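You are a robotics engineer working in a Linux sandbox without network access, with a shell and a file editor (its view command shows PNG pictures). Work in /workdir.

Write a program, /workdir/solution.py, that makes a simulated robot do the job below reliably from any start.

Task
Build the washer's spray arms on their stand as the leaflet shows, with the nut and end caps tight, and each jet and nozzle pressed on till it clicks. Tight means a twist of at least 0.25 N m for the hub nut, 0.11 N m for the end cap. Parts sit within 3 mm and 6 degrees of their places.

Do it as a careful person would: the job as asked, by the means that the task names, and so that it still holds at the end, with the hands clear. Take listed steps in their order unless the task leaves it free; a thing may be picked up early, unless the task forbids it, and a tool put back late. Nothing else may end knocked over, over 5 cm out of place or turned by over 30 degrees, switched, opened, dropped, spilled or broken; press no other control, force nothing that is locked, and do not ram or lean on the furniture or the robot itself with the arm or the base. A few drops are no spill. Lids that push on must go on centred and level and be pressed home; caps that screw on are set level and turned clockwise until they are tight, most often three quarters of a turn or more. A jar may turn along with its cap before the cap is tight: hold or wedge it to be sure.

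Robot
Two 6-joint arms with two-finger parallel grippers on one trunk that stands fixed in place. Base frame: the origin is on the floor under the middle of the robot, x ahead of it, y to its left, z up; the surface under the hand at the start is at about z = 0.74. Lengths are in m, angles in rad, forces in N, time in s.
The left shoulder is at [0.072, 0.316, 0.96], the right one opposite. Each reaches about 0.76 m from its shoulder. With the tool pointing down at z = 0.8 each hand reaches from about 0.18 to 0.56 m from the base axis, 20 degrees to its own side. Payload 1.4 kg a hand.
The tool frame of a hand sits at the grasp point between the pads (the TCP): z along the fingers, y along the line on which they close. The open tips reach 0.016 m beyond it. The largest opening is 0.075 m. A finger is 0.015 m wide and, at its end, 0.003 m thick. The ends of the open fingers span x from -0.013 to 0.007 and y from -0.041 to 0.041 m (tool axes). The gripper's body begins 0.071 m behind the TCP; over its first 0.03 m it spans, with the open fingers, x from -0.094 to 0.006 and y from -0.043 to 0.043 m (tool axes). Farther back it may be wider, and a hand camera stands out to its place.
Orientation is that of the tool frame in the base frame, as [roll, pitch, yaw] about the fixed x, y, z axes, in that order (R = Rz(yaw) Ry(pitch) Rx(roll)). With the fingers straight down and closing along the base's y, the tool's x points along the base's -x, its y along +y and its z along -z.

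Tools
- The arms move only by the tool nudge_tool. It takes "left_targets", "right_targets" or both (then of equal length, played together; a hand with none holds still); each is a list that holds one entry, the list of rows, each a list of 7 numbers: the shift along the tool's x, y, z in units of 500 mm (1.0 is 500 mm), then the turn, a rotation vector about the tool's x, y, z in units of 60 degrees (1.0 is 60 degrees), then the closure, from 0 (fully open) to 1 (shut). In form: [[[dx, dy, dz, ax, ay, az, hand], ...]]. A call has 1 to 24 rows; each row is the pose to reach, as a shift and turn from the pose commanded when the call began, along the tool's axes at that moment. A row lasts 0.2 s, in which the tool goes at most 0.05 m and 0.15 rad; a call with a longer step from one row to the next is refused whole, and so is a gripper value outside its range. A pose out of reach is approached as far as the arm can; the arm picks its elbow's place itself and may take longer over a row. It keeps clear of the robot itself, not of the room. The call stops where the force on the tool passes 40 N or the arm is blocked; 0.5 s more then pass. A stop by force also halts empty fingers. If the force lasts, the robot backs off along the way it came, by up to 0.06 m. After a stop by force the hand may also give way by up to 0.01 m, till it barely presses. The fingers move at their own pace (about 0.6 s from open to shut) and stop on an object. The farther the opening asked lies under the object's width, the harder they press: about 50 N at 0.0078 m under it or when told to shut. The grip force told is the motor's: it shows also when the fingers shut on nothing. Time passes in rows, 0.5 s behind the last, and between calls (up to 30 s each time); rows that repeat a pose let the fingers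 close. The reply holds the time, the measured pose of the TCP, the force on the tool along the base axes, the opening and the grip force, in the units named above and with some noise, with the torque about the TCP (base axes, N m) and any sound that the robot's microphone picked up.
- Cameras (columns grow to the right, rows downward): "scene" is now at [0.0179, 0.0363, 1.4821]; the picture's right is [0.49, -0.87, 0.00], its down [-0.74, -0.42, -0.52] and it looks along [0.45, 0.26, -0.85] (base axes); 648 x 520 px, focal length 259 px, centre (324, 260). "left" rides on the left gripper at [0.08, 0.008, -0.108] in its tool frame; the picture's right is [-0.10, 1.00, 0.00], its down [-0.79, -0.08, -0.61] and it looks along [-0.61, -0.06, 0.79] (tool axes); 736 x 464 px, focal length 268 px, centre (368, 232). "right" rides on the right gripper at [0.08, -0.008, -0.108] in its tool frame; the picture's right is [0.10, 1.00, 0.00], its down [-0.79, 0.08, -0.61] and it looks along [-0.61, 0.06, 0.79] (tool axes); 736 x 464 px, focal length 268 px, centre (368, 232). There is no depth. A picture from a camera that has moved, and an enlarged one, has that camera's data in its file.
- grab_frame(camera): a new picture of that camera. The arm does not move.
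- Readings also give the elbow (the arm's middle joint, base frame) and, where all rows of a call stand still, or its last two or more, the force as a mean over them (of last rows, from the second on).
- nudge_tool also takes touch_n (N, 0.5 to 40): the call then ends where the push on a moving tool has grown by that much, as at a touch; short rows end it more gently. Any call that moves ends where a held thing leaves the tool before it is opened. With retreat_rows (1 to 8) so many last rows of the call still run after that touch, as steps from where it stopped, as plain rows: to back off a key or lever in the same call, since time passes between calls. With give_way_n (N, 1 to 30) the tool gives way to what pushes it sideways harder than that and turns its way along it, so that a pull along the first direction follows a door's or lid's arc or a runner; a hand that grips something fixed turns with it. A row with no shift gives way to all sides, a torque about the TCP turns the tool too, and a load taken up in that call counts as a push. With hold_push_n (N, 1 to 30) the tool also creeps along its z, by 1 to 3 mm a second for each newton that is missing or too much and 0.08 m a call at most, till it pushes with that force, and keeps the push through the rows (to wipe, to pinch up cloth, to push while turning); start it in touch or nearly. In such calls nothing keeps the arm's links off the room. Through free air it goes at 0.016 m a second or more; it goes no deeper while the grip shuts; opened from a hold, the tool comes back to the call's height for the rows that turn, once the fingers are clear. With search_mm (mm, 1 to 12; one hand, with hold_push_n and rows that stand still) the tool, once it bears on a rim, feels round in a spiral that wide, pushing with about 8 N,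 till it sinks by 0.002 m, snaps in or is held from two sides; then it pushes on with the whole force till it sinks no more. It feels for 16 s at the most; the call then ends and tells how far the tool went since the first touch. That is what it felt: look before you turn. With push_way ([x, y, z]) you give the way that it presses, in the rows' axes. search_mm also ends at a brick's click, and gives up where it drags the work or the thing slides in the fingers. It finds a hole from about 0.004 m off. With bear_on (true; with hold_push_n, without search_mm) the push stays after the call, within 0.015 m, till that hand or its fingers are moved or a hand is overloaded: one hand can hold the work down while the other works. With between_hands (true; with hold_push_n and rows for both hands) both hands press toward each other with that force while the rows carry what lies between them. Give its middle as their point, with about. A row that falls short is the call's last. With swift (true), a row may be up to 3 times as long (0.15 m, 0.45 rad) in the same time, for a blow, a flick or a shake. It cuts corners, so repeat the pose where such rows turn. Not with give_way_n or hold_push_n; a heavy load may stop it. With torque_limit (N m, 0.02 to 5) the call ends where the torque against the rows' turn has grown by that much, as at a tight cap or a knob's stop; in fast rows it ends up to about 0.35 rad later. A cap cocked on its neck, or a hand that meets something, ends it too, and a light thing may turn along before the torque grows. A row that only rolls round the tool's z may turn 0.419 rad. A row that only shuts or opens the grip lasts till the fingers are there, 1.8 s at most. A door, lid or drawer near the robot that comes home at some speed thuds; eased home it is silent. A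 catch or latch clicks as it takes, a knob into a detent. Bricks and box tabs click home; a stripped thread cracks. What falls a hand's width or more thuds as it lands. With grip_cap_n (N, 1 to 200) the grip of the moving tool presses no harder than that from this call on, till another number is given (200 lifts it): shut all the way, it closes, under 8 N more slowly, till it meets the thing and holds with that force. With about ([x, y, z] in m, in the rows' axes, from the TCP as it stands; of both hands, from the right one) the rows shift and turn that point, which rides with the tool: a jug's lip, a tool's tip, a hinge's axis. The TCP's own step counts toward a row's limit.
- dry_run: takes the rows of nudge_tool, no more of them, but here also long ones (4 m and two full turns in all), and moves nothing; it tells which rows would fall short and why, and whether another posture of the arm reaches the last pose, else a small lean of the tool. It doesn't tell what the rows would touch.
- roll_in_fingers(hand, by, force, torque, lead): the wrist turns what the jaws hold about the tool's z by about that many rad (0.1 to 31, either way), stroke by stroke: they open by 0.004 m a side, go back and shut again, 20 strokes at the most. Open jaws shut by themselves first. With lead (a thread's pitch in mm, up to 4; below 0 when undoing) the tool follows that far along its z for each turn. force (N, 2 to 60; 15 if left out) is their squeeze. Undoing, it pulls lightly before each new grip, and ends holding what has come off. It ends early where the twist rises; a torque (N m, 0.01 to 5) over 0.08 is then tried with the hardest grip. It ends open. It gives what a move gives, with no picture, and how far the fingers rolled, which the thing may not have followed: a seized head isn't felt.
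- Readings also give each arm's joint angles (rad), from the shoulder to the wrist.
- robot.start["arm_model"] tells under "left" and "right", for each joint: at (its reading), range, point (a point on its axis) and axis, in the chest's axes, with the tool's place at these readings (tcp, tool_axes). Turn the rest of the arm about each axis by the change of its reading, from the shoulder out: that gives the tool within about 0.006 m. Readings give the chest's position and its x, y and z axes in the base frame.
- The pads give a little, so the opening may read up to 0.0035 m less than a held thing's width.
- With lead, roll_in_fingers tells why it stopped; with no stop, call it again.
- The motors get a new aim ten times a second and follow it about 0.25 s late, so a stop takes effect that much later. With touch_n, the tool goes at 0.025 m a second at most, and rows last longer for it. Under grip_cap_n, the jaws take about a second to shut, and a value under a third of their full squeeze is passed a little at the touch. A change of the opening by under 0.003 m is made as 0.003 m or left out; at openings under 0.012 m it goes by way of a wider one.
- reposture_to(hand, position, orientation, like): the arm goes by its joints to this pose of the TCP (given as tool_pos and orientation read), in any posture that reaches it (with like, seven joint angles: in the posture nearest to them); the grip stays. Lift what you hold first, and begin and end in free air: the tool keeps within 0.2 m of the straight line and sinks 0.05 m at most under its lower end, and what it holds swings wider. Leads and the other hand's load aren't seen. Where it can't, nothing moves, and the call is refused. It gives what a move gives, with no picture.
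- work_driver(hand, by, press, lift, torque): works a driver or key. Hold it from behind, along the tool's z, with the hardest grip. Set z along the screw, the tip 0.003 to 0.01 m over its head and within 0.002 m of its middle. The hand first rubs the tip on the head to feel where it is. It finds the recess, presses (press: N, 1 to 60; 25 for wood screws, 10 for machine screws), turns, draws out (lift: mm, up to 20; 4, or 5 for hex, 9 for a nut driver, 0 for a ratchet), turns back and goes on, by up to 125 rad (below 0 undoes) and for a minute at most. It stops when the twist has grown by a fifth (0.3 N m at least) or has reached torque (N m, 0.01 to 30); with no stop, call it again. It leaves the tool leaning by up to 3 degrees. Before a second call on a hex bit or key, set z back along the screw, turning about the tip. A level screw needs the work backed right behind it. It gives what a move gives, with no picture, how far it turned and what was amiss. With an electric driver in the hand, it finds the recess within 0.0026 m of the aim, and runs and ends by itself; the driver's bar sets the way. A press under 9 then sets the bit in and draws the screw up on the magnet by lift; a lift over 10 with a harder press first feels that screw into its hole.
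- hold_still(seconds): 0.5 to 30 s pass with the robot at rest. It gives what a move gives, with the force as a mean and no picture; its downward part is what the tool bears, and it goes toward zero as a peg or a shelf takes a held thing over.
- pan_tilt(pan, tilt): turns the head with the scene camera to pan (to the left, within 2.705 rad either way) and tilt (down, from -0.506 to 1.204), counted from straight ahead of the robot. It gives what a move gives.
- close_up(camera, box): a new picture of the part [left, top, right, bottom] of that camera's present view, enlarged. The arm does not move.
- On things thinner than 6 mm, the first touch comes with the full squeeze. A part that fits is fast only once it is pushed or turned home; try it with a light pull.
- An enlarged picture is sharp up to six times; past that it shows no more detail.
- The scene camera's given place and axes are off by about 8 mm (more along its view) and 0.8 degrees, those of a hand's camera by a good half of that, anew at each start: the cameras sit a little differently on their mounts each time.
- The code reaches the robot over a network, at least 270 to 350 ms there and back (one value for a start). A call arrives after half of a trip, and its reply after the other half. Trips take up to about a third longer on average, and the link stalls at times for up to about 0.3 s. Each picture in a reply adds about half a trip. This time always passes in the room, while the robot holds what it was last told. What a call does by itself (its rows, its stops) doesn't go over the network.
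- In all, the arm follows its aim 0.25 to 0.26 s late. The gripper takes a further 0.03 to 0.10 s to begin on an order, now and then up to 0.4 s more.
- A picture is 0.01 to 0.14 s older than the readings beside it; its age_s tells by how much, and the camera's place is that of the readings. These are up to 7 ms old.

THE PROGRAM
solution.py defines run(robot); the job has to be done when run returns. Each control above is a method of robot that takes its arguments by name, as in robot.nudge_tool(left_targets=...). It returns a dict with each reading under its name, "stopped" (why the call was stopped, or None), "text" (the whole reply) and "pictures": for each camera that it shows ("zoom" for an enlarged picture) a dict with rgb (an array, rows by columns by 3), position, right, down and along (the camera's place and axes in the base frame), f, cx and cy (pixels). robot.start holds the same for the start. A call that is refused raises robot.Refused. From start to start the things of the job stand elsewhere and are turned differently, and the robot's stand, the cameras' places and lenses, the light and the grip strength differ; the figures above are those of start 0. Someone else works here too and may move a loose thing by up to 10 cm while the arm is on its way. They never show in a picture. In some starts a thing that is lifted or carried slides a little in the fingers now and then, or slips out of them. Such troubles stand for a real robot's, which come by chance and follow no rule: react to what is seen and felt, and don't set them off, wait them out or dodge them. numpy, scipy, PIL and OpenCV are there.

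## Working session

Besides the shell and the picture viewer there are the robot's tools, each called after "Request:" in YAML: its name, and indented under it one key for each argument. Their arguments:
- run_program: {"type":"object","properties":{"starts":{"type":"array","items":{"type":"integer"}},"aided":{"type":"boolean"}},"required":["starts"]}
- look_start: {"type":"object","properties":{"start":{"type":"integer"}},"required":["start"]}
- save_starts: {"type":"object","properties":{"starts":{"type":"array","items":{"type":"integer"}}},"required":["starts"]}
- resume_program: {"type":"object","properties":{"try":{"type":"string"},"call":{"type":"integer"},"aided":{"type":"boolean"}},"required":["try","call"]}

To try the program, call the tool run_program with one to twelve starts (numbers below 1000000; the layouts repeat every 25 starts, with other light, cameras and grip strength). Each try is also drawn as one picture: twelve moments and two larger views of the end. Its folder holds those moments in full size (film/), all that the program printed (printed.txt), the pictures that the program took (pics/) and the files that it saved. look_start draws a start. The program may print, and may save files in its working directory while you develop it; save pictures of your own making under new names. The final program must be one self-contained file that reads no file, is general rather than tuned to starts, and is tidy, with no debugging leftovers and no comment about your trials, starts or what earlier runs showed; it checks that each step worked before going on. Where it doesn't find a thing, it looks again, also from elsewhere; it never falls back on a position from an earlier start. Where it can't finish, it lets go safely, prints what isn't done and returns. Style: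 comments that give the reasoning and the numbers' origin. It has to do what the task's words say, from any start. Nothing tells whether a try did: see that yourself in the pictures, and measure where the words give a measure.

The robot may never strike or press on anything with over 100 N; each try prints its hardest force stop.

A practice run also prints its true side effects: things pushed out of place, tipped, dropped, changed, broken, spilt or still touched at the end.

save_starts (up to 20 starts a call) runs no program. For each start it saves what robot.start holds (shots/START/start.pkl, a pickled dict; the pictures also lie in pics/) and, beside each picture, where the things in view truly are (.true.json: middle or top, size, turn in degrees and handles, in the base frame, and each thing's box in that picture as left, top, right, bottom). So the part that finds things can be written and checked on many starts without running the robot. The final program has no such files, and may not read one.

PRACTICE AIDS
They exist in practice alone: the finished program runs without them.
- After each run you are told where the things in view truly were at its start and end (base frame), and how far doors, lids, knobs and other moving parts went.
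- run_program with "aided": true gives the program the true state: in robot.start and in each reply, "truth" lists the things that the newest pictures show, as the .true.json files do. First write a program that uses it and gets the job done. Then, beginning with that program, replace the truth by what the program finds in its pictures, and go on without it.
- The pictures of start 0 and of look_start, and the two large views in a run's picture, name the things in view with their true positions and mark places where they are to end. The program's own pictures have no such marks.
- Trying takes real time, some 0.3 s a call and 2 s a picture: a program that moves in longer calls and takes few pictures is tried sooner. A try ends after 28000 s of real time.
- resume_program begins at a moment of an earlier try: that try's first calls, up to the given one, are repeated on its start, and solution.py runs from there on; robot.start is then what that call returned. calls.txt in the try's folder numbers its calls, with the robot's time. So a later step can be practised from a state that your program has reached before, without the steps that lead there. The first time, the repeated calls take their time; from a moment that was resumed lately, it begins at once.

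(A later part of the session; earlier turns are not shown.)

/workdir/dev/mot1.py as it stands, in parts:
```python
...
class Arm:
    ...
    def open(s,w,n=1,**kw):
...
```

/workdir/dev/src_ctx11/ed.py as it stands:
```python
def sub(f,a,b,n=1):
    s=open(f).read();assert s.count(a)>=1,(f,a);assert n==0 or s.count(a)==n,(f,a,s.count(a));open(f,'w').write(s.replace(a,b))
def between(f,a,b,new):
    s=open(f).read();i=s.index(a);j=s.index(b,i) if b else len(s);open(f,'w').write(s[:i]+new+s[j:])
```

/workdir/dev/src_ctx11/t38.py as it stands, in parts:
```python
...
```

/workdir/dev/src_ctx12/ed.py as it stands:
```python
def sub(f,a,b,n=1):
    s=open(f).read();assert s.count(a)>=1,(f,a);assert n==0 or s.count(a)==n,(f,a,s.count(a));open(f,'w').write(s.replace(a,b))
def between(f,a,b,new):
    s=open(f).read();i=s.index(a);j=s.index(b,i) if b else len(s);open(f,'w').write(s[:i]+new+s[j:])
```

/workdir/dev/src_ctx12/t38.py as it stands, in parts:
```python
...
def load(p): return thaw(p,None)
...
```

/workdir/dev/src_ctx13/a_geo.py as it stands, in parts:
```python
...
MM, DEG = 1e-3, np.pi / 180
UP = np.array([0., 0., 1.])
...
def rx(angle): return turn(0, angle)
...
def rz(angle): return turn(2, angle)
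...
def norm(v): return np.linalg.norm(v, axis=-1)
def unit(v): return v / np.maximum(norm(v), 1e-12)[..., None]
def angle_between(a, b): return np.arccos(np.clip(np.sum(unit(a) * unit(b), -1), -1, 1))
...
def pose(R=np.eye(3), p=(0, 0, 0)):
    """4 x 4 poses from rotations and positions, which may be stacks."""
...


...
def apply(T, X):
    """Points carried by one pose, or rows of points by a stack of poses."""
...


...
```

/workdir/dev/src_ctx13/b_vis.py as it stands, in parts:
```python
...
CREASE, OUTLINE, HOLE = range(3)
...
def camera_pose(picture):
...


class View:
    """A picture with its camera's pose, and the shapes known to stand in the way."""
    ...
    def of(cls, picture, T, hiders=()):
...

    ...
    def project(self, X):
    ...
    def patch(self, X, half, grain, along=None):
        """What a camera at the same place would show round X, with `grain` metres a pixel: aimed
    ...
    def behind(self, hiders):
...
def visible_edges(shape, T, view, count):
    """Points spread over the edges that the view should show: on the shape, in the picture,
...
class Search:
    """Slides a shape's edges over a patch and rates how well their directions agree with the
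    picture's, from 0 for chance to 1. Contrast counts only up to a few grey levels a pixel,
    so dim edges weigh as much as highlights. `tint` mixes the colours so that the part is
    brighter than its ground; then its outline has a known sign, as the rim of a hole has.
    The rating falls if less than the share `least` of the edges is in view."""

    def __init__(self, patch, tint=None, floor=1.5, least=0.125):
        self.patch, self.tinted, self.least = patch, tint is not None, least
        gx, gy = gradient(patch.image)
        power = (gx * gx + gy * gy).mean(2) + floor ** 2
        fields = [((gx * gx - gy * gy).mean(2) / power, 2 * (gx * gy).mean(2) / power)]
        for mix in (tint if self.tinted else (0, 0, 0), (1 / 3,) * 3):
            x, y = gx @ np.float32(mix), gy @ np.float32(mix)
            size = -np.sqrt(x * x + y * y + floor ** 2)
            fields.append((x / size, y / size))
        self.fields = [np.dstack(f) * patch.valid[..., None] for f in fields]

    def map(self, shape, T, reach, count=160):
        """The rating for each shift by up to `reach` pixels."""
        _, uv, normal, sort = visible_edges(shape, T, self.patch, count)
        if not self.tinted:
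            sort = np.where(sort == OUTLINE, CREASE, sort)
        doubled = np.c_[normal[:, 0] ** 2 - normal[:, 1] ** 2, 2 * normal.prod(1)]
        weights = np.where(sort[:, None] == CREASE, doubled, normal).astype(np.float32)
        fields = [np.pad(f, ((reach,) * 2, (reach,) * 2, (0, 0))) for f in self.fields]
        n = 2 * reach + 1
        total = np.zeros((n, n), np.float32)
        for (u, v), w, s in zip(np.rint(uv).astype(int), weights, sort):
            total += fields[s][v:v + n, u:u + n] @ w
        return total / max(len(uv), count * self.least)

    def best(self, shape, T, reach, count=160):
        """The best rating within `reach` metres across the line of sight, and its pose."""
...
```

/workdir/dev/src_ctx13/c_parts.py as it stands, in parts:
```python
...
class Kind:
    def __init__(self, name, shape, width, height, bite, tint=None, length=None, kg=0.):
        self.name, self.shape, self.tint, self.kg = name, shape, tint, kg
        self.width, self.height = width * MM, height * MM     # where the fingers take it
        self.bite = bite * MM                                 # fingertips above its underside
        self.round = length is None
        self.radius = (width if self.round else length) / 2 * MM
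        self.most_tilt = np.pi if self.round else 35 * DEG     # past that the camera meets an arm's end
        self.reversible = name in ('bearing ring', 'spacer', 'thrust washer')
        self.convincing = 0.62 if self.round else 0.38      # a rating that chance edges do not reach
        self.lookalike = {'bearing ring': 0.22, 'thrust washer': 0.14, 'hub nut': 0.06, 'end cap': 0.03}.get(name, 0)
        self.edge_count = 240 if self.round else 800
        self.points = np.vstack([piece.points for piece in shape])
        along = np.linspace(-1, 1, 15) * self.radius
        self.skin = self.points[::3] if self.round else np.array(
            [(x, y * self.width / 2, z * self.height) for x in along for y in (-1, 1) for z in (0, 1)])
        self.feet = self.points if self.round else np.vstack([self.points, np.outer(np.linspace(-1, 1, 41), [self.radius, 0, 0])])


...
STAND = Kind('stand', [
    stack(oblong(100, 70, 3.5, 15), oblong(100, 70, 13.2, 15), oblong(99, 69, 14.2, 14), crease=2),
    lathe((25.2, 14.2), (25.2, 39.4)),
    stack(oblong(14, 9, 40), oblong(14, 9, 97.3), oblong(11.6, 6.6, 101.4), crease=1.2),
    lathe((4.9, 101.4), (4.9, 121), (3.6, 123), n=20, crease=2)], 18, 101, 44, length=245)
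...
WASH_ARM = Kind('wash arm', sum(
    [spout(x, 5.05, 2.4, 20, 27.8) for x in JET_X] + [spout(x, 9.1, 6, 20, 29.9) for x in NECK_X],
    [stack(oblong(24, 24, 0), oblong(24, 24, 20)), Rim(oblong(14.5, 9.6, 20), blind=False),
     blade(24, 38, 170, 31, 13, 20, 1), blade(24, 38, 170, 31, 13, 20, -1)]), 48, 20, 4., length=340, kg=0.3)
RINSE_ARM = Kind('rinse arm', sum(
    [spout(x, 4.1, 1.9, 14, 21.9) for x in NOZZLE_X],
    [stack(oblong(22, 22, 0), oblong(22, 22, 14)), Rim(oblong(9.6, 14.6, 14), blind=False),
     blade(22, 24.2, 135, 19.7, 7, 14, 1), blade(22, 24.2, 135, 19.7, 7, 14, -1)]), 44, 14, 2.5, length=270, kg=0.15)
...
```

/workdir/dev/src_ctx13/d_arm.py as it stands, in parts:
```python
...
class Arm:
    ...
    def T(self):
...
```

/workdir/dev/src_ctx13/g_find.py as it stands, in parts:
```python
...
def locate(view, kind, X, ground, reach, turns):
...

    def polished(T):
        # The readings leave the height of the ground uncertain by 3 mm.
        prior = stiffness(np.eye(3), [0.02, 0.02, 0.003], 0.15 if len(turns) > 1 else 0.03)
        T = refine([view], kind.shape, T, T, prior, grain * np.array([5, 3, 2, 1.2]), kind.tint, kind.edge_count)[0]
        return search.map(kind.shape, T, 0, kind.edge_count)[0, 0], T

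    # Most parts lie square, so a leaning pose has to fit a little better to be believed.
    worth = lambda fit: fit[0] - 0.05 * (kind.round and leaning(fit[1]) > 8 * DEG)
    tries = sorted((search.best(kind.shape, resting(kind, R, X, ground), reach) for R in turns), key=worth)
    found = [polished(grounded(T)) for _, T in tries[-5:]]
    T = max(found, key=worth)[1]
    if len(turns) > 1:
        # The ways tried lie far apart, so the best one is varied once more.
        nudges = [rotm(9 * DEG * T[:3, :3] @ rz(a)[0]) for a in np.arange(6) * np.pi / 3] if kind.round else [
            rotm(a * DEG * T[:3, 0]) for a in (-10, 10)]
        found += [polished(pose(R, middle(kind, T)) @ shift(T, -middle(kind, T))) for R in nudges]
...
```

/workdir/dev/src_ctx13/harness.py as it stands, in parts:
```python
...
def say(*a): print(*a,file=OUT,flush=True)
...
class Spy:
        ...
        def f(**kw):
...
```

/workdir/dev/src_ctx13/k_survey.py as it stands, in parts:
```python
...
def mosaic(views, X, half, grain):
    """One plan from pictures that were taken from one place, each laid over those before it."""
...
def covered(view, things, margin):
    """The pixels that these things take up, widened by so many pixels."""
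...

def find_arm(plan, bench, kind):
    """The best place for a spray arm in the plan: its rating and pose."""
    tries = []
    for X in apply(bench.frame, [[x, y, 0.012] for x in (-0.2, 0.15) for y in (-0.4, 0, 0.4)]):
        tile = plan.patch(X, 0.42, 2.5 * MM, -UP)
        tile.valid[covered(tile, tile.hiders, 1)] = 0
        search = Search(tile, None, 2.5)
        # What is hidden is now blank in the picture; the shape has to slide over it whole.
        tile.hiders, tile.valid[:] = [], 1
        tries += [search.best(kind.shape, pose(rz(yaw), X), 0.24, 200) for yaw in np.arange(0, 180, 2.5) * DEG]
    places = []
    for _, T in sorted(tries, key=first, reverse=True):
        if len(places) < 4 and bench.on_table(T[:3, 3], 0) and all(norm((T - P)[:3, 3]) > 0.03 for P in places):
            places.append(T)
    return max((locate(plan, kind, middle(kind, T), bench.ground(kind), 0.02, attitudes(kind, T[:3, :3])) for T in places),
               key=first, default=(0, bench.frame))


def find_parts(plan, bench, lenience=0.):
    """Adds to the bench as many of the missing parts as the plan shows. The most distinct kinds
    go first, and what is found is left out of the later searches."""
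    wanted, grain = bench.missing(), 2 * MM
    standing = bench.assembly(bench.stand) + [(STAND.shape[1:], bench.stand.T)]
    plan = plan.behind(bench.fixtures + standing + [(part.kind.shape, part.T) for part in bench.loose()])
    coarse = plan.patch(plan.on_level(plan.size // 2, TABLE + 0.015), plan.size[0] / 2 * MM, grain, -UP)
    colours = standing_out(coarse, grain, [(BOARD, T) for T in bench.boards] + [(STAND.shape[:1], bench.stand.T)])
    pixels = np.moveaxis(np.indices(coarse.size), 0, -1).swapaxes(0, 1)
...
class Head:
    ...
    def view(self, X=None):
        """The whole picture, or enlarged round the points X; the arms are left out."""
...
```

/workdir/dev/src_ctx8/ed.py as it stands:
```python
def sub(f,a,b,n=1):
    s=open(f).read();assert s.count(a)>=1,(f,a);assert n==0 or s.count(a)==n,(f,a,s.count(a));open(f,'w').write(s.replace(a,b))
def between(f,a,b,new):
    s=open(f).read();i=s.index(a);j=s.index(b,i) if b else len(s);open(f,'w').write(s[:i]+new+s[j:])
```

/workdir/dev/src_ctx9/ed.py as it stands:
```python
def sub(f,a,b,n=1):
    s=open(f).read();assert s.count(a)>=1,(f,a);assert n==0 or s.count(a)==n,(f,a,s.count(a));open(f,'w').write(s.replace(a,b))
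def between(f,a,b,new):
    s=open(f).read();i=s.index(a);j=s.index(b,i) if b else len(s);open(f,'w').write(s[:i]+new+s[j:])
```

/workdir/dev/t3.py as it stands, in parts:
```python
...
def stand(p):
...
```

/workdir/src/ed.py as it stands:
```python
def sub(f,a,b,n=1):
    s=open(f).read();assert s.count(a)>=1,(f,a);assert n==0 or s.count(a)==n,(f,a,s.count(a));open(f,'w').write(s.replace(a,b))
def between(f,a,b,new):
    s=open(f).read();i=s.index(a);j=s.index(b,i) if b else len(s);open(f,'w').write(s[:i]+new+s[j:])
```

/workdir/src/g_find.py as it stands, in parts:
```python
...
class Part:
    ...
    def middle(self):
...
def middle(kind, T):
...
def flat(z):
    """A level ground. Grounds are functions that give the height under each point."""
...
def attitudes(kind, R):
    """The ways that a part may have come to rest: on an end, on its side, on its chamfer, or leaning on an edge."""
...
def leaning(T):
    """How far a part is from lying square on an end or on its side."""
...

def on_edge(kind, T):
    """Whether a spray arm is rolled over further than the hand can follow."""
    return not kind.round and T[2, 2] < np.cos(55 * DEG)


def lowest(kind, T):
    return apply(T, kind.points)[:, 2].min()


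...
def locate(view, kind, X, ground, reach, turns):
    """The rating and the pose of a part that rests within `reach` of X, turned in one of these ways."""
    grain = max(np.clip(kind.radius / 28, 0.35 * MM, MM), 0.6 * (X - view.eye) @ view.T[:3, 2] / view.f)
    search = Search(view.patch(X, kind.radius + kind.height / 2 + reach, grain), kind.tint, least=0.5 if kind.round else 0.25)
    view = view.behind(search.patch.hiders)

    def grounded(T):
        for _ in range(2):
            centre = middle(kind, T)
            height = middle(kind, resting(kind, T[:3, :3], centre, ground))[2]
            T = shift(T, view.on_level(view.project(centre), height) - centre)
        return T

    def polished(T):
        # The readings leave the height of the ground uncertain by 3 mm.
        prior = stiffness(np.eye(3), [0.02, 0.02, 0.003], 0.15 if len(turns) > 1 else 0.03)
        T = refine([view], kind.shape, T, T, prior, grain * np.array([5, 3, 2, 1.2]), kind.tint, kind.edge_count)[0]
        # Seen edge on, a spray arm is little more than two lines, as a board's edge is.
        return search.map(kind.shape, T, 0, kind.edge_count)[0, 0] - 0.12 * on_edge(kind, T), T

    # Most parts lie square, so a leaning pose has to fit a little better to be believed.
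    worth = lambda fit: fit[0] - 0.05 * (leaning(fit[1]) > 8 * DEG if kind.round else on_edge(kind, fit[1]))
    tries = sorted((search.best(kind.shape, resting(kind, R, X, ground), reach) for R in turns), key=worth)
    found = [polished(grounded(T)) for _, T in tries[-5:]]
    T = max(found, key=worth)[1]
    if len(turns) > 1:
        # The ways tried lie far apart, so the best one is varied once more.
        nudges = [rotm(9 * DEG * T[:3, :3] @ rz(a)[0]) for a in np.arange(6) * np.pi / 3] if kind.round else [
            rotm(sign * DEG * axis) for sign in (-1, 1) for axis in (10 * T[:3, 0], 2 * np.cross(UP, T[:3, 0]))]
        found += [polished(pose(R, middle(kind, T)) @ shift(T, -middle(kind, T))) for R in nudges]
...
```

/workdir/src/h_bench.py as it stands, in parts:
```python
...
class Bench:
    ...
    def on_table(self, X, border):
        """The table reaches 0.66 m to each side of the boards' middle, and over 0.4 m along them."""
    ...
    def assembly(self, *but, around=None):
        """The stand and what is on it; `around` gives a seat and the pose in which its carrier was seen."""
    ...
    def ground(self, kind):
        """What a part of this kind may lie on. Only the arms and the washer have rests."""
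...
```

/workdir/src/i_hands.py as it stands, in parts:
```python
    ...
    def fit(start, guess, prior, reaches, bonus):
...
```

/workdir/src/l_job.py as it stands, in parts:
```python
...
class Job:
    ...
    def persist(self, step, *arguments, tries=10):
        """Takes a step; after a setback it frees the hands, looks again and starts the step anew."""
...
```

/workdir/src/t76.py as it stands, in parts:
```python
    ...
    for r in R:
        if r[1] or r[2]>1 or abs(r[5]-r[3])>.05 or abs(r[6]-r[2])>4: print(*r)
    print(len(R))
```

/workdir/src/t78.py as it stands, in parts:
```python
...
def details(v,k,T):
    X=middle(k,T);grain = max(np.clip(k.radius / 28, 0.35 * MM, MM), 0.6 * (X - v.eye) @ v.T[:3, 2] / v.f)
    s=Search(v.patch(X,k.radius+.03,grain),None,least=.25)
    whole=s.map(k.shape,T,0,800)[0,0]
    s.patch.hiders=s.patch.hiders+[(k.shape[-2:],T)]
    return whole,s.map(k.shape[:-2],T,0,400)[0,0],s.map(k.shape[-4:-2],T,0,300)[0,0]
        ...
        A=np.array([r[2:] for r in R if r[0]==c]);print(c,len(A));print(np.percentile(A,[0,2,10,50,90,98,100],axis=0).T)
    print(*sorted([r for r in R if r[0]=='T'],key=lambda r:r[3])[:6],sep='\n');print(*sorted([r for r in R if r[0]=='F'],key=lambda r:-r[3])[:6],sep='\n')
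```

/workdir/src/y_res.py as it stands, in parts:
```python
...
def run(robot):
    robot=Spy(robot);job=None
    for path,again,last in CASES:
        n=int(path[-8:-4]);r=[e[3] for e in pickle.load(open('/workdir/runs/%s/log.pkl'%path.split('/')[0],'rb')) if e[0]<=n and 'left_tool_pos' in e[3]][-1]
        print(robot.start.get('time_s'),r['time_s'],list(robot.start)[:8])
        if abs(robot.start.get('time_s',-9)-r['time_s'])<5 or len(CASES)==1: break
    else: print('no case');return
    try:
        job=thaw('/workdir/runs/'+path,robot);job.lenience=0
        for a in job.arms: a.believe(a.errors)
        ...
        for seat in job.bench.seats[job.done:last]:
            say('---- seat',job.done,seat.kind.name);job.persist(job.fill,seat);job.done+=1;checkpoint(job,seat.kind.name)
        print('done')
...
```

View /workdir/pics/a.png

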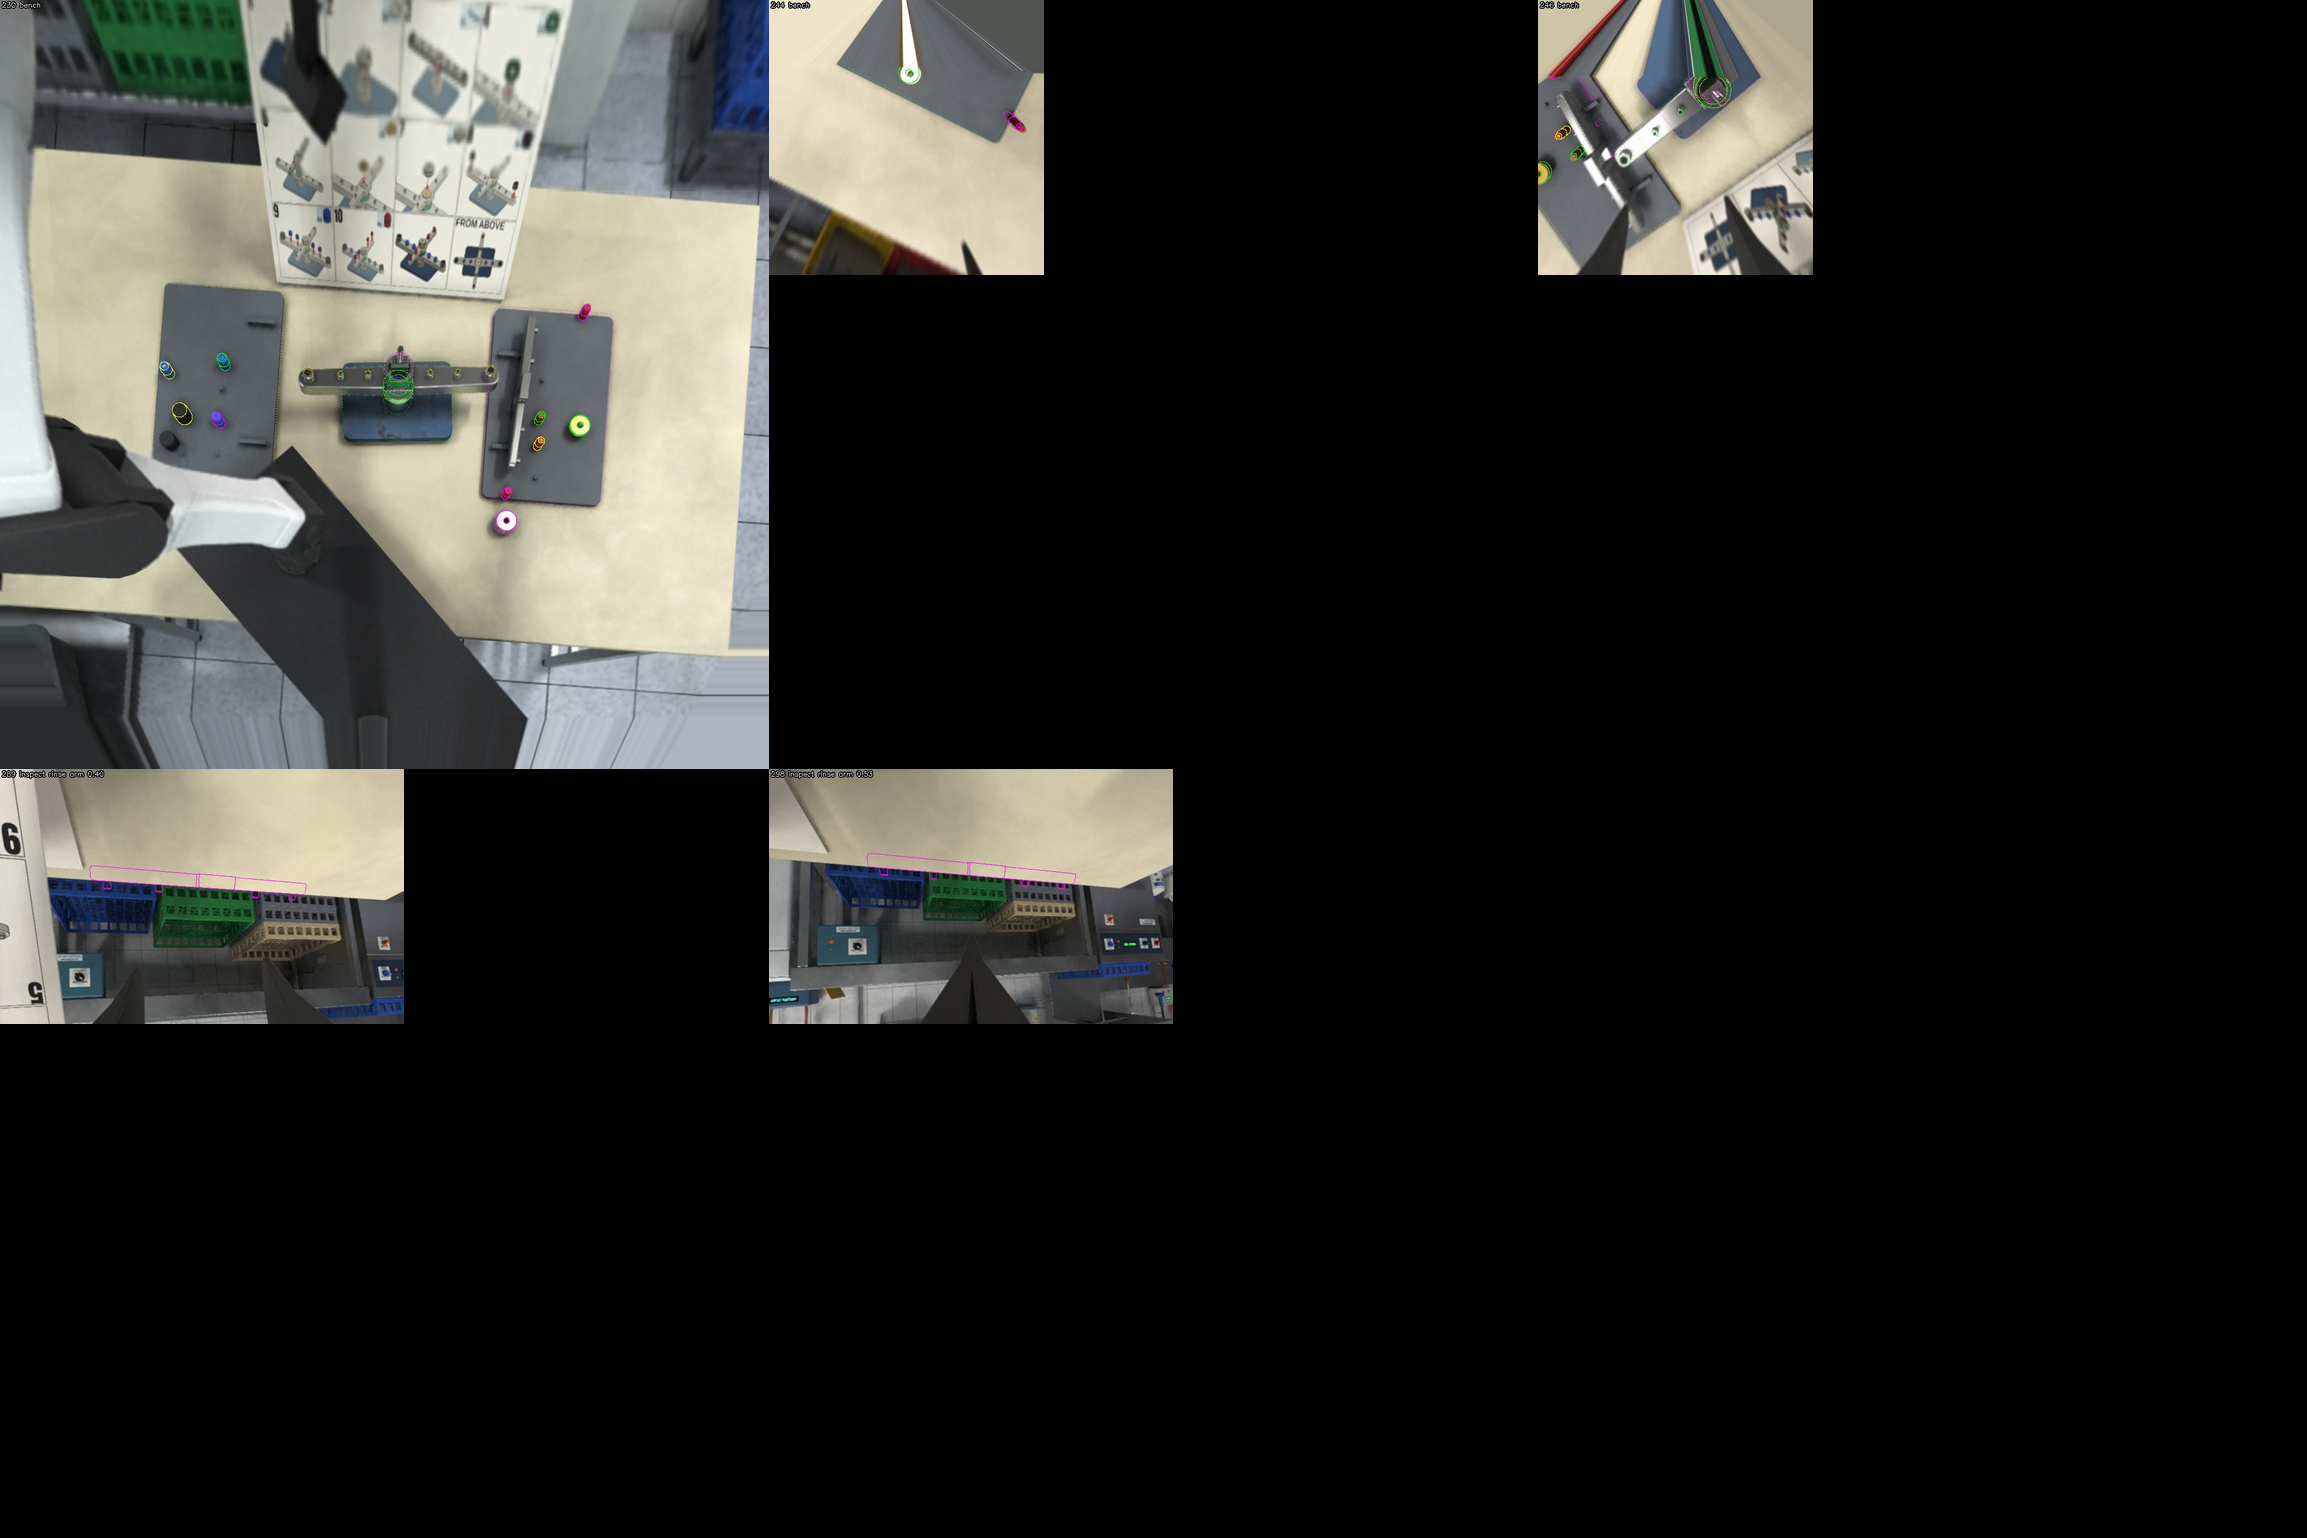

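```bash
cd /workdir/src; PYTHONPATH=. python - <<'E'
from ed import *
between('t78.py',"    s.patch.hiders=","def one","""    X_,uv,normal,sort=visible_edges(k.shape,T,s.patch,800)
    along=unit(s.patch.project(apply(T,X_+[1e-3,0,0]))-uv);c=np.abs((along*normal).sum(1))>.6
    sort=np.where(sort==OUTLINE,CREASE,sort)
    doubled = np.c_[normal[:, 0] ** 2 - normal[:, 1] ** 2, 2 * normal.prod(1)]
    w=np.where(sort[:, None] == CREASE, doubled, normal)
    val=np.array([s.fields[q][b,a]@x for (a,b),x,q in zip(np.rint(uv).astype(int),w,sort)])
    s.patch.hiders=s.patch.hiders+[(k.shape[2:4],T)]
    return whole,s.map(k.shape[:2]+k.shape[4:],T,0,400)[0,0],val[c].sum()/max(c.sum(),80),abs(unit(X-v.eye)@T[:3,2]),c.sum()
""")
sub('t78.py','key=lambda r:r[3])[:6]','key=lambda r:r[4])[:8]');sub('t78.py','-r[3])[:6]','-r[4])[:8]')
E
OMP_NUM_THREADS=1 timeout 550 python t78.py
```

```text
T 198
[[  0.34     0.41     0.6      0.66     0.74     0.78     0.82  ]
 [  0.31     0.3694   0.577    0.645    0.73     0.78     0.81  ]
 [  0.28     0.3394   0.54     0.64     0.72     0.7806   0.82  ]
 [  0.43     0.6294   0.657    0.85     0.88     0.93     0.93  ]
 [222.     226.     248.1    314.     340.     368.3    381.    ]]
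poor 6
[[  0.27    0.271   0.275   0.38    0.435   0.447   0.45 ]
 [  0.27    0.271   0.275   0.365   0.415   0.435   0.44 ]
 [  0.22    0.221   0.225   0.32    0.37    0.386   0.39 ]
 [  0.7     0.705   0.725   0.765   0.795   0.799   0.8  ]
 [310.    310.2   311.    318.    325.5   328.3   329.   ]]
F 77
[[  0.06     0.0852   0.142    0.4      0.464    0.5048   0.52  ]
 [  0.03     0.0752   0.126    0.37     0.44     0.5344   0.57  ]
 [ -0.57    -0.5292  -0.344   -0.14     0.09     0.17     0.23  ]
 [  0.02     0.02     0.02     0.05     0.892    0.9896   1.    ]
 [108.     109.52   117.6    155.     319.8    368.96   375.    ]]
('T', '041_start43/views/0284_hover.pkl', 0.34, 0.31, 0.28, 0.64, 327.0)
('T', '036_start17/views/0218_inspect.pkl', 0.39, 0.36, 0.3, 0.82, 316.0)
('T', '037_start25/views/0226_inspect.pkl', 0.34, 0.34, 0.32, 0.72, 352.0)
('T', '037_start25/views/0228_inspect.pkl', 0.41, 0.36, 0.33, 0.73, 317.0)
('T', '036_start17/views/0221_hover.pkl', 0.41, 0.41, 0.34, 0.74, 331.0)
('T', '037_start25/views/0231_hover.pkl', 0.42, 0.37, 0.37, 0.65, 320.0)
('T', '041_start30/views/0214_inspect.pkl', 0.45, 0.47, 0.38, 0.43, 239.0)
('T', '041_start30/views/0219_hover.pkl', 0.45, 0.39, 0.41, 0.81, 333.0)
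('F', '035_start6/views/0225_inspect.pkl', 0.23, 0.31, 0.23, 0.78, 258.0)
('F', '036_start6/views/0233_inspect.pkl', 0.09, 0.11, 0.17, 0.98, 312.0)
('F', '044_start6/views/0425_inspect.pkl', 0.42, 0.43, 0.17, 0.05, 150.0)
('F', '036_start6/views/0395_inspect.pkl', 0.11, 0.11, 0.16, 0.95, 362.0)
('F', '036_start6/views/0235_inspect.pkl', 0.11, 0.13, 0.14, 1.0, 375.0)
('F', '036_start6/views/0393_inspect.pkl', 0.09, 0.08, 0.14, 1.0, 321.0)
('F', '035_start6/views/0211_hover.pkl', 0.17, 0.18, 0.1, 0.88, 313.0)
('F', '035_start6/views/0316_inspect.pkl', 0.08, 0.07, 0.09, 0.83, 327.0)
```

```bash
cd /workdir/src; cat > /tmp/e.py <<'E'
from ed import *
sub('b_vis.py','''    The rating falls if less than the share `least` of the edges is in view."""

    def __init__(self, patch, tint=None, floor=1.5, least=0.125):
        self.patch, self.tinted, self.least = patch, tint is not None, least
''','''    The rating falls if less than the share `least` of the edges is in view. Any straight edge
    matches the long lines of a `slender` shape, so its crosswise edges count three times."""

    def __init__(self, patch, tint=None, floor=1.5, least=0.125, slender=False):
        self.patch, self.tinted, self.least, self.slender = patch, tint is not None, least, slender
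''')
sub('b_vis.py','''        _, uv, normal, sort = visible_edges(shape, T, self.patch, count)
''','''        X, uv, normal, sort = visible_edges(shape, T, self.patch, count)
''')
sub('b_vis.py','''        weights = np.where(sort[:, None] == CREASE, doubled, normal).astype(np.float32)
''','''        weights = np.where(sort[:, None] == CREASE, doubled, normal).astype(np.float32)
        if self.slender and len(X):
            along = unit(self.patch.project(apply(T, X + [MM, 0, 0])) - uv)
            times = np.where(np.abs(np.sum(along * normal, 1)) > 0.6, 3, 1)
            weights *= np.float32(times / times.mean())[:, None]
''')
sub('g_find.py','''        # Seen edge on, a spray arm is little more than two lines, as a board's edge is.
        return search.map(kind.shape, T, 0, kind.edge_count)[0, 0] - 0.12 * on_edge(kind, T), T
''','''        return search.map(kind.shape, T, 0, kind.edge_count)[0, 0], T
''')
between('g_find.py','def on_edge','def lowest','')
sub('g_find.py','''    worth = lambda fit: fit[0] - 0.05 * (leaning(fit[1]) > 8 * DEG if kind.round else on_edge(kind, fit[1]))''','''    worth = lambda fit: fit[0] - 0.05 * (kind.round and leaning(fit[1]) > 8 * DEG)''')
sub('g_find.py','''    search = Search(view.patch(X, kind.radius + kind.height / 2 + reach, grain), kind.tint, least=0.5 if kind.round else 0.25)
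''','''    patch = view.patch(X, kind.radius + kind.height / 2 + reach, grain)
    search = Search(patch, kind.tint, least=0.5 if kind.round else 0.25, slender=not kind.round)
''')
sub('g_find.py','view = view.behind(search.patch.hiders)','view = view.behind(patch.hiders)')
between('k_survey.py','def find_arm','def find_parts','''def find_arm(plan, bench, kind):
    """The best place for a spray arm in the plan: its rating and pose. It is looked for on its
    side only if it is not found lying flat."""
    searches, fits = [], [(0, bench.frame)]
    for X in apply(bench.frame, [[x, y, 0.012] for x in (-0.2, 0.15) for y in (-0.4, 0, 0.4)]):
        tile = plan.patch(X, 0.42, 2.5 * MM, -UP)
        tile.valid[covered(tile, tile.hiders, 1)] = 0
        searches.append((Search(tile, None, 2.5, slender=True), X))
        # What is hidden is now blank in the picture; the shape has to slide over it whole.
        tile.hiders, tile.valid[:] = [], 1
    for roll in np.array([0, 90, -90]) * DEG:
        tries = [search.best(kind.shape, pose(rz(yaw) @ rx(roll), X + abs(np.sin(roll)) * kind.width / 2 * UP), 0.24, 200)
                 for search, X in searches for yaw in np.arange(0, 180, 2.5) * DEG]
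        places = []
        for _, T in sorted(tries, key=first, reverse=True):
            if len(places) < 4 and bench.on_table(T[:3, 3], 0) and all(norm((T - P)[:3, 3]) > 0.03 for P in places):
                places.append(T)
        fits += [locate(plan, kind, middle(kind, T), bench.ground(kind), 0.02, attitudes(kind, T[:3, :3])) for T in places]
        say('      arm places', roll, [(round(f[0], 2), middle(kind, f[1])[:2].round(2)) for f in fits[-4:]])  #DBG
        if max(fits, key=first)[0] > kind.convincing:
            break
    return max(fits, key=first)


''')
sub('t76.py',"or abs(r[6]-r[2])>4:","or abs(r[6]-r[2])>4 or r[5]<.58:")
E
PYTHONPATH=. python /tmp/e.py; OMP_NUM_THREADS=1 timeout 550 python t76.py; grep -ln "find_parts\|first_look" t*.py r*.py | tr '\n' ' '; ls /workdir/shots | wc -l
```

```text
035_start11/views/0124_inspect.pkl False 26 0.73 26 0.72 26 0.4
035_start12/views/0095_inspect.pkl False 25 0.65 25 0.63 24 0.4
035_start15/views/0267_inspect.pkl False 0 0.55 1 0.55 1 0.4
035_start16/views/0206_inspect.pkl False 0 0.55 1 0.55 1 0.4
035_start6/views/0223_inspect.pkl True 0 0.13 11 0.17 99 0.4
035_start6/views/0225_inspect.pkl True 0 0.25 9 0.29 67 0.4
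035_start6/views/0237_inspect.pkl True 0 0.2 33 0.19 86 0.4
035_start6/views/0239_inspect.pkl True 0 0.16 22 0.2 65 0.4
035_start6/views/0302_inspect.pkl True 0 0.28 44 0.29 44 0.4
035_start6/views/0314_inspect.pkl True 0 0.14 46 0.21 88 0.4
035_start6/views/0316_inspect.pkl True 0 0.26 11 0.35 92 0.4
035_start6/views/0336_inspect.pkl True 0 0.26 45 0.3 46 0.4
036_start17/views/0218_inspect.pkl False 5 0.41 14 0.69 5 0.4
036_start6/views/0233_inspect.pkl True 90 0.12 0 0.13 6 0.4
036_start6/views/0235_inspect.pkl True 90 0.15 23 0.13 21 0.4
036_start6/views/0393_inspect.pkl True 90 0.12 4 0.13 2 0.4
036_start6/views/0395_inspect.pkl True 90 0.14 3 0.14 3 0.4
037_start25/views/0226_inspect.pkl False 4 0.34 4 0.7 4 0.4
037_start25/views/0228_inspect.pkl False 4 0.59 5 0.63 5 0.4
037_start29/views/0116_inspect.pkl False 42 0.56 42 0.55 42 0.4
041_start30/views/0202_inspect.pkl False 42 0.54 42 0.53 43 0.4
041_start30/views/0214_inspect.pkl False 42 0.54 43 0.54 43 0.4
041_start30/views/0238_inspect.pkl False 32 0.59 33 0.57 33 0.4
041_start36/views/0134_inspect.pkl False 26 0.74 26 0.72 26 0.4
041_start37/views/0188_inspect.pkl False 25 0.69 25 0.7 25 0.4
041_start41/views/0218_inspect.pkl False 0 0.56 3 0.56 3 0.5
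041_start42/views/0238_inspect.pkl False 5 0.43 16 0.75 5 0.4
041_start42/views/0253_inspect.pkl False 5 0.4 17 0.75 5 0.4
041_start42/views/0274_inspect.pkl False 5 0.38 13 0.67 5 0.4
041_start42/views/0311_inspect.pkl True 0 0.12 20 0.24 81 0.4
041_start42/views/0313_inspect.pkl True 0 0.13 54 0.22 94 0.4
041_start42/views/0356_inspect.pkl True 0 0.18 59 0.27 69 0.4
119
t20.py t21.py t24.py t25.py t64.py 20
```

```bash
cd /workdir/src; cat t64.py; cat replay.py | head -50; ls ../runs/044_start6/pics | head -12
```

```text
from t38 import *
import k_survey,time
job=load(sys.argv[1]);b=job.bench
for a in job.arms: a.believe(a.errors)
def go_any(arm,goals,bench):
    for g in goals[:4]:
        try:
            arm.follow=lambda *a,**k:None
            travel(arm,g,bench.relief());arm.q=arm.angles(g);return True
        except NoWay as e: print('noway',g[:3,3])
    print('  none',len(goals));return False
def look(self,*a):
    return View(np.zeros((464,736,3),np.float32),self.whole['f'],(368,232),self.T@self.lens,[(finger_shapes(self.width),self.T)])
Arm.look=look;k_survey.go_to_any=go_any;k_survey.find_parts=lambda *a:None;k_survey.fit_flat=lambda *a:None
import builtins;builtins.say=say
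k_survey.say=say
J=np.array([[.02,.541,.755]])
def sb(plan,bench):
    print('      jet seen',plan.shows(plan.project(J[:,None]+circle(25,0,n=6))).all(1),in_sight(b.relief(),plan.eye,J),plan.eye)
k_survey.show_bench=sb
if not b.missing(): b.parts.pop()
t=time.time();search(job.arms,b);print(time.time()-t)
"""Offline replay of a recorded try: S,robot,job=load('017',ck) ; the solution's calls get the recorded replies."""
import sys,os,glob,json,pickle,importlib.util,numpy as np
from PIL import Image
class End(BaseException): pass
class Replay:
    class Refused(Exception): pass
    def __init__(s,d,S):
        s.S=S;L=pickle.load(open(d+'/log.pkl','rb'));s.log={l[0]:l for l in L}
        pics=sorted([f for f in glob.glob(d+'/pics/*.png') if not os.path.basename(f).startswith('000')],key=lambda f:int(os.path.basename(f).split('_')[0]))
        ns=[l[0] for l in L if l[1] in('close_up','grab_frame')];s.pics=dict(zip(ns,pics[len(pics)-len(ns):]))
        s.start=pickle.load(open(d+'/start.pkl','rb')) if os.path.exists(d+'/start.pkl') else {}
    def __getattr__(s,name):
        def f(**kw):
            n=s.S.STATE['n']
            if n not in s.log or s.log[n][1]!=name: raise End('call %d %s differs'%(n,name))
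            r=dict(s.log[n][3]);r.setdefault('text','')
            if n in s.pics:
                p=json.load(open(s.pics[n][:-3]+'json'));p['rgb']=np.array(Image.open(s.pics[n]).convert('RGB'))
                r['pictures']={'zoom' if name=='close_up' else kw['camera']:p}
            return r
        return f
def load(run,ck=None,out='/workdir/runs/rep'):
    d=sorted(glob.glob('/workdir/runs/%s*'%run))[-1]
    os.system('rm -rf %s; mkdir -p %s'%(out,out));os.chdir(out)
    spec=importlib.util.spec_from_file_location('S','/workdir/solution.py');S=importlib.util.module_from_spec(spec);sys.modules['S']=S;spec.loader.exec_module(S)
    S.OUT=sys.stdout
    robot=S.Spy(Replay(d,S))
    return S,robot,(S.thaw(d+'/ck/%04d.pkl'%ck,robot) if ck is not None else None)
261_zoom.json
261_zoom.png
264_scene.json
264_scene.png
265_zoom.json
265_zoom.png
266_zoom.json
266_zoom.png
267_zoom.json
267_zoom.png
268_zoom.json
268_zoom.png
```

```bash
cd /workdir/src; cat > t79.py <<'E'
# head plan ratings of the arms, from the first look of recorded tries
from t38 import *
import glob,json,k_survey,g_find,multiprocessing as mp,time
from PIL import Image
def pic(f):
    p=json.load(open(f[:-3]+'json'));p['rgb']=np.array(Image.open(f).convert('RGB'));return p
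def one(run):
    out=[]
    g_find.say=lambda *a:None;k_survey.say=lambda *a:None
    fs=sorted(glob.glob(run+'/pics/*.png'),key=lambda f:int(os.path.basename(f).split('_')[0]))
    fs=[f for f in fs if not os.path.basename(f).startswith('000')]
    i=[k for k,f in enumerate(fs) if 'scene' in f][0]
    ck=sorted(glob.glob(run+'/ck/*.pkl'))[0];job=load(ck);b=job.bench
    views=[View.of(p,camera_pose(p)@job.head.error) for p in map(pic,fs[i:i+7])]
    L=pickle.load(open(run+'/log.pkl','rb'));tr=[r['truth'] for _,_,_,r in L if r.get('truth')][0]
    plan=mosaic(views,b.frame[:3,3]+0.015*UP,0.7,MM).behind(b.fixtures+b.assembly(b.stand)+[(STAND.shape[1:],b.stand.T)])
    for k in (WASH_ARM,RINSE_ARM):
        t0=time.time();r,T=find_arm(plan,b,k);t=[t for t in tr if t['name']==k.name]
        out.append((k.name[:4],round(r,2),round(norm(middle(k,T)-t[0]['centre'])*1e3) if t else None,round(angle_between(T[:3,2],UP)/DEG),t and t[0]['tilt'],round(time.time()-t0)))
        plan.hiders.append((k.shape,T))
    return run[14:],out
if __name__=='__main__':
    runs=sorted(glob.glob('/workdir/runs/041_start*')+glob.glob('/workdir/runs/037_start*'))
    for r in mp.Pool(2).map(one,runs): print(*r)
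E
OMP_NUM_THREADS=1 timeout 570 python t79.py
```

```text
037_start25 [('wash', 0.73, 12, 1, 0, 5), ('rins', 0.68, 2, 5, 4, 4)]
037_start26 [('wash', 0.69, 6, 0, 0, 5), ('rins', 0.71, 4, 1, 0, 4)]
037_start27 [('wash', 0.75, 9, 0, 0, 5), ('rins', 0.75, 9, 1, 0, 4)]
037_start28 [('wash', 0.75, 7, 0, 0, 4), ('rins', 0.74, 6, 1, 0, 4)]
037_start29 [('wash', 0.71, 8, 43, 42, 5), ('rins', 0.73, 7, 1, 0, 4)]
037_start31 [('wash', 0.73, 12, 0, 0, 5), ('rins', 0.73, 9, 1, 0, 4)]
037_start39 [('wash', 0.71, 7, 1, 0, 5), ('rins', 0.7, 7, 1, 0, 4)]
037_start6 [('wash', 0.69, 21, 0, 0, 5), ('rins', 0.73, 21, 2, 0, 4)]
041_start30 [('wash', 0.74, 9, 0, 0, 5), ('rins', 0.63, 6, 43, 42, 4)]
041_start32 [('wash', 0.72, 7, 1, 0, 5), ('rins', 0.73, 7, 0, 0, 4)]
041_start34 [('wash', 0.72, 13, 1, 0, 5), ('rins', 0.63, 5, 1, 0, 4)]
041_start35 [('wash', 0.74, 19, 0, 0, 5), ('rins', 0.63, 17, 2, 0, 4)]
041_start36 [('wash', 0.79, 13, 24, 26, 5), ('rins', 0.65, 10, 1, 0, 4)]
041_start37 [('wash', 0.75, 18, 1, 0, 5), ('rins', 0.68, 20, 26, 25, 4)]
041_start38 [('wash', 0.72, 17, 1, 0, 5), ('rins', 0.71, 17, 1, 0, 4)]
041_start40 [('wash', 0.71, 13, 1, 0, 5), ('rins', 0.63, 9, 1, 0, 4)]
041_start41 [('wash', 0.74, 10, 0, 0, 5), ('rins', 0.65, 9, 0, 0, 4)]
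041_start42 [('wash', 0.72, 8, 0, 0, 5), ('rins', 0.68, 6, 6, 5, 4)]
041_start43 [('wash', 0.72, 13, 0, 0, 5), ('rins', 0.74, 11, 1, 0, 4)]
041_start44 [('wash', 0.74, 11, 0, 0, 5), ('rins', 0.69, 10, 1, 0, 4)]
```

```bash
cd /workdir/src; PYTHONPATH=. python - <<'E'
from ed import *
sub('c_parts.py',"""'end cap': 0.03}.get(name, 0)""","""'end cap': 0.03}.get(name, 0 if self.round else 0.08)""")
sub('k_survey.py',"if max(fits, key=first)[0] > kind.convincing:","if max(fits, key=first)[0] > kind.convincing + kind.lookalike:")
sub('y_res.py',"        print(robot.start.get('time_s'),r['time_s'],list(robot.start)[:8])\n","")
sub('y_res.py',"job.persist(job.fill,seat)","job.persist(job.fill,seat,tries=4)")
E
./mk.sh y_res.py; python lint.py
```

```text
twice []
```

Request:
resume_program:
  try: "036_start6"
  call: 221
  aided: true

```text
start 6: the program ran to its end; ended at 926 s after 174 calls; force stops 0; side effects: none; picture: runs/045_start6/film.png
truly, at the start (base frame, m): arm stand middle [0.388, 0.434, 0.802], turned 140.0 degrees; bearing ring middle [0.18, 0.854, 0.752], turned -86.0 degrees; wash arm middle [0.216, 0.626, 0.772], turned 45.0 degrees; arm spacer middle [0.671, 0.159, 0.756], turned -132.0 degrees; rinse arm middle [0.541, 0.301, 0.768], turned 45.0 degrees; thrust washer middle [0.605, 0.18, 0.76], turned -45.0 degrees; hub nut middle [0.392, 0.137, 0.75], turned -94.0 degrees; end cap middle [0.024, 0.645, 0.757], turned 91.0 degrees; end cap middle [0.074, 0.668, 0.757], turned -45.0 degrees; wash jet middle [0.02, 0.541, 0.751], turned 55.0 degrees; wash jet middle [0.117, 0.619, 0.757], turned -45.0 degrees; wash jet middle [0.193, 0.691, 0.757], turned 76.0 degrees; wash jet middle [0.105, 0.749, 0.757],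 turned 33.0 degrees; rinse nozzle middle [0.426, 0.175, 0.757], turned 148.0 degrees; rinse nozzle middle [0.53, 0.205, 0.757], turned -45.0 degrees; rinse nozzle middle [0.561, 0.239, 0.757], turned 64.0 degrees
truly, at the end (base frame, m): arm stand middle [0.388, 0.434, 0.802], turned 140.0 degrees; bearing ring middle [0.388, 0.434, 0.784], turned 154.0 degrees; wash arm middle [0.387, 0.434, 0.804], turned -40.0 degrees; arm spacer middle [0.386, 0.433, 0.818], turned -150.0 degrees; rinse arm middle [0.488, 0.305, 0.758], turned 44.0 degrees; thrust washer middle [0.604, 0.181, 0.76], turned -45.0 degrees; hub nut middle [0.392, 0.137, 0.75], turned -94.0 degrees; end cap middle [0.024, 0.645, 0.757], turned 91.0 degrees; end cap middle [0.074, 0.668, 0.757], turned -45.0 degrees; wash jet middle [0.117, 0.619, 0.757], turned -45.0 degrees; wash jet middle [0.193, 0.691, 0.757], turned 76.0 degrees; wash jet middle [0.105, 0.749, 0.757], turned 33.0 degrees; rinse nozzle middle [0.426, 0.175, 0.757], turned 149.0 degrees; rinse nozzle middle [0.53, 0.205, 0.757], turned -45.0 degrees; rinse nozzle middle [0.561, 0.239, 0.757], turned 64.0 degrees; rinse nozzle middle [0.752, 0.332, 0.757], turned 175.0 degrees
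Setback: the rinse arm does not come to lie right
Setback: no hand can get at the rinse arm
Setback: no hand can get at the rinse arm
Setback: no hand can get at the rinse arm
Not done: too many setbacks 3
```

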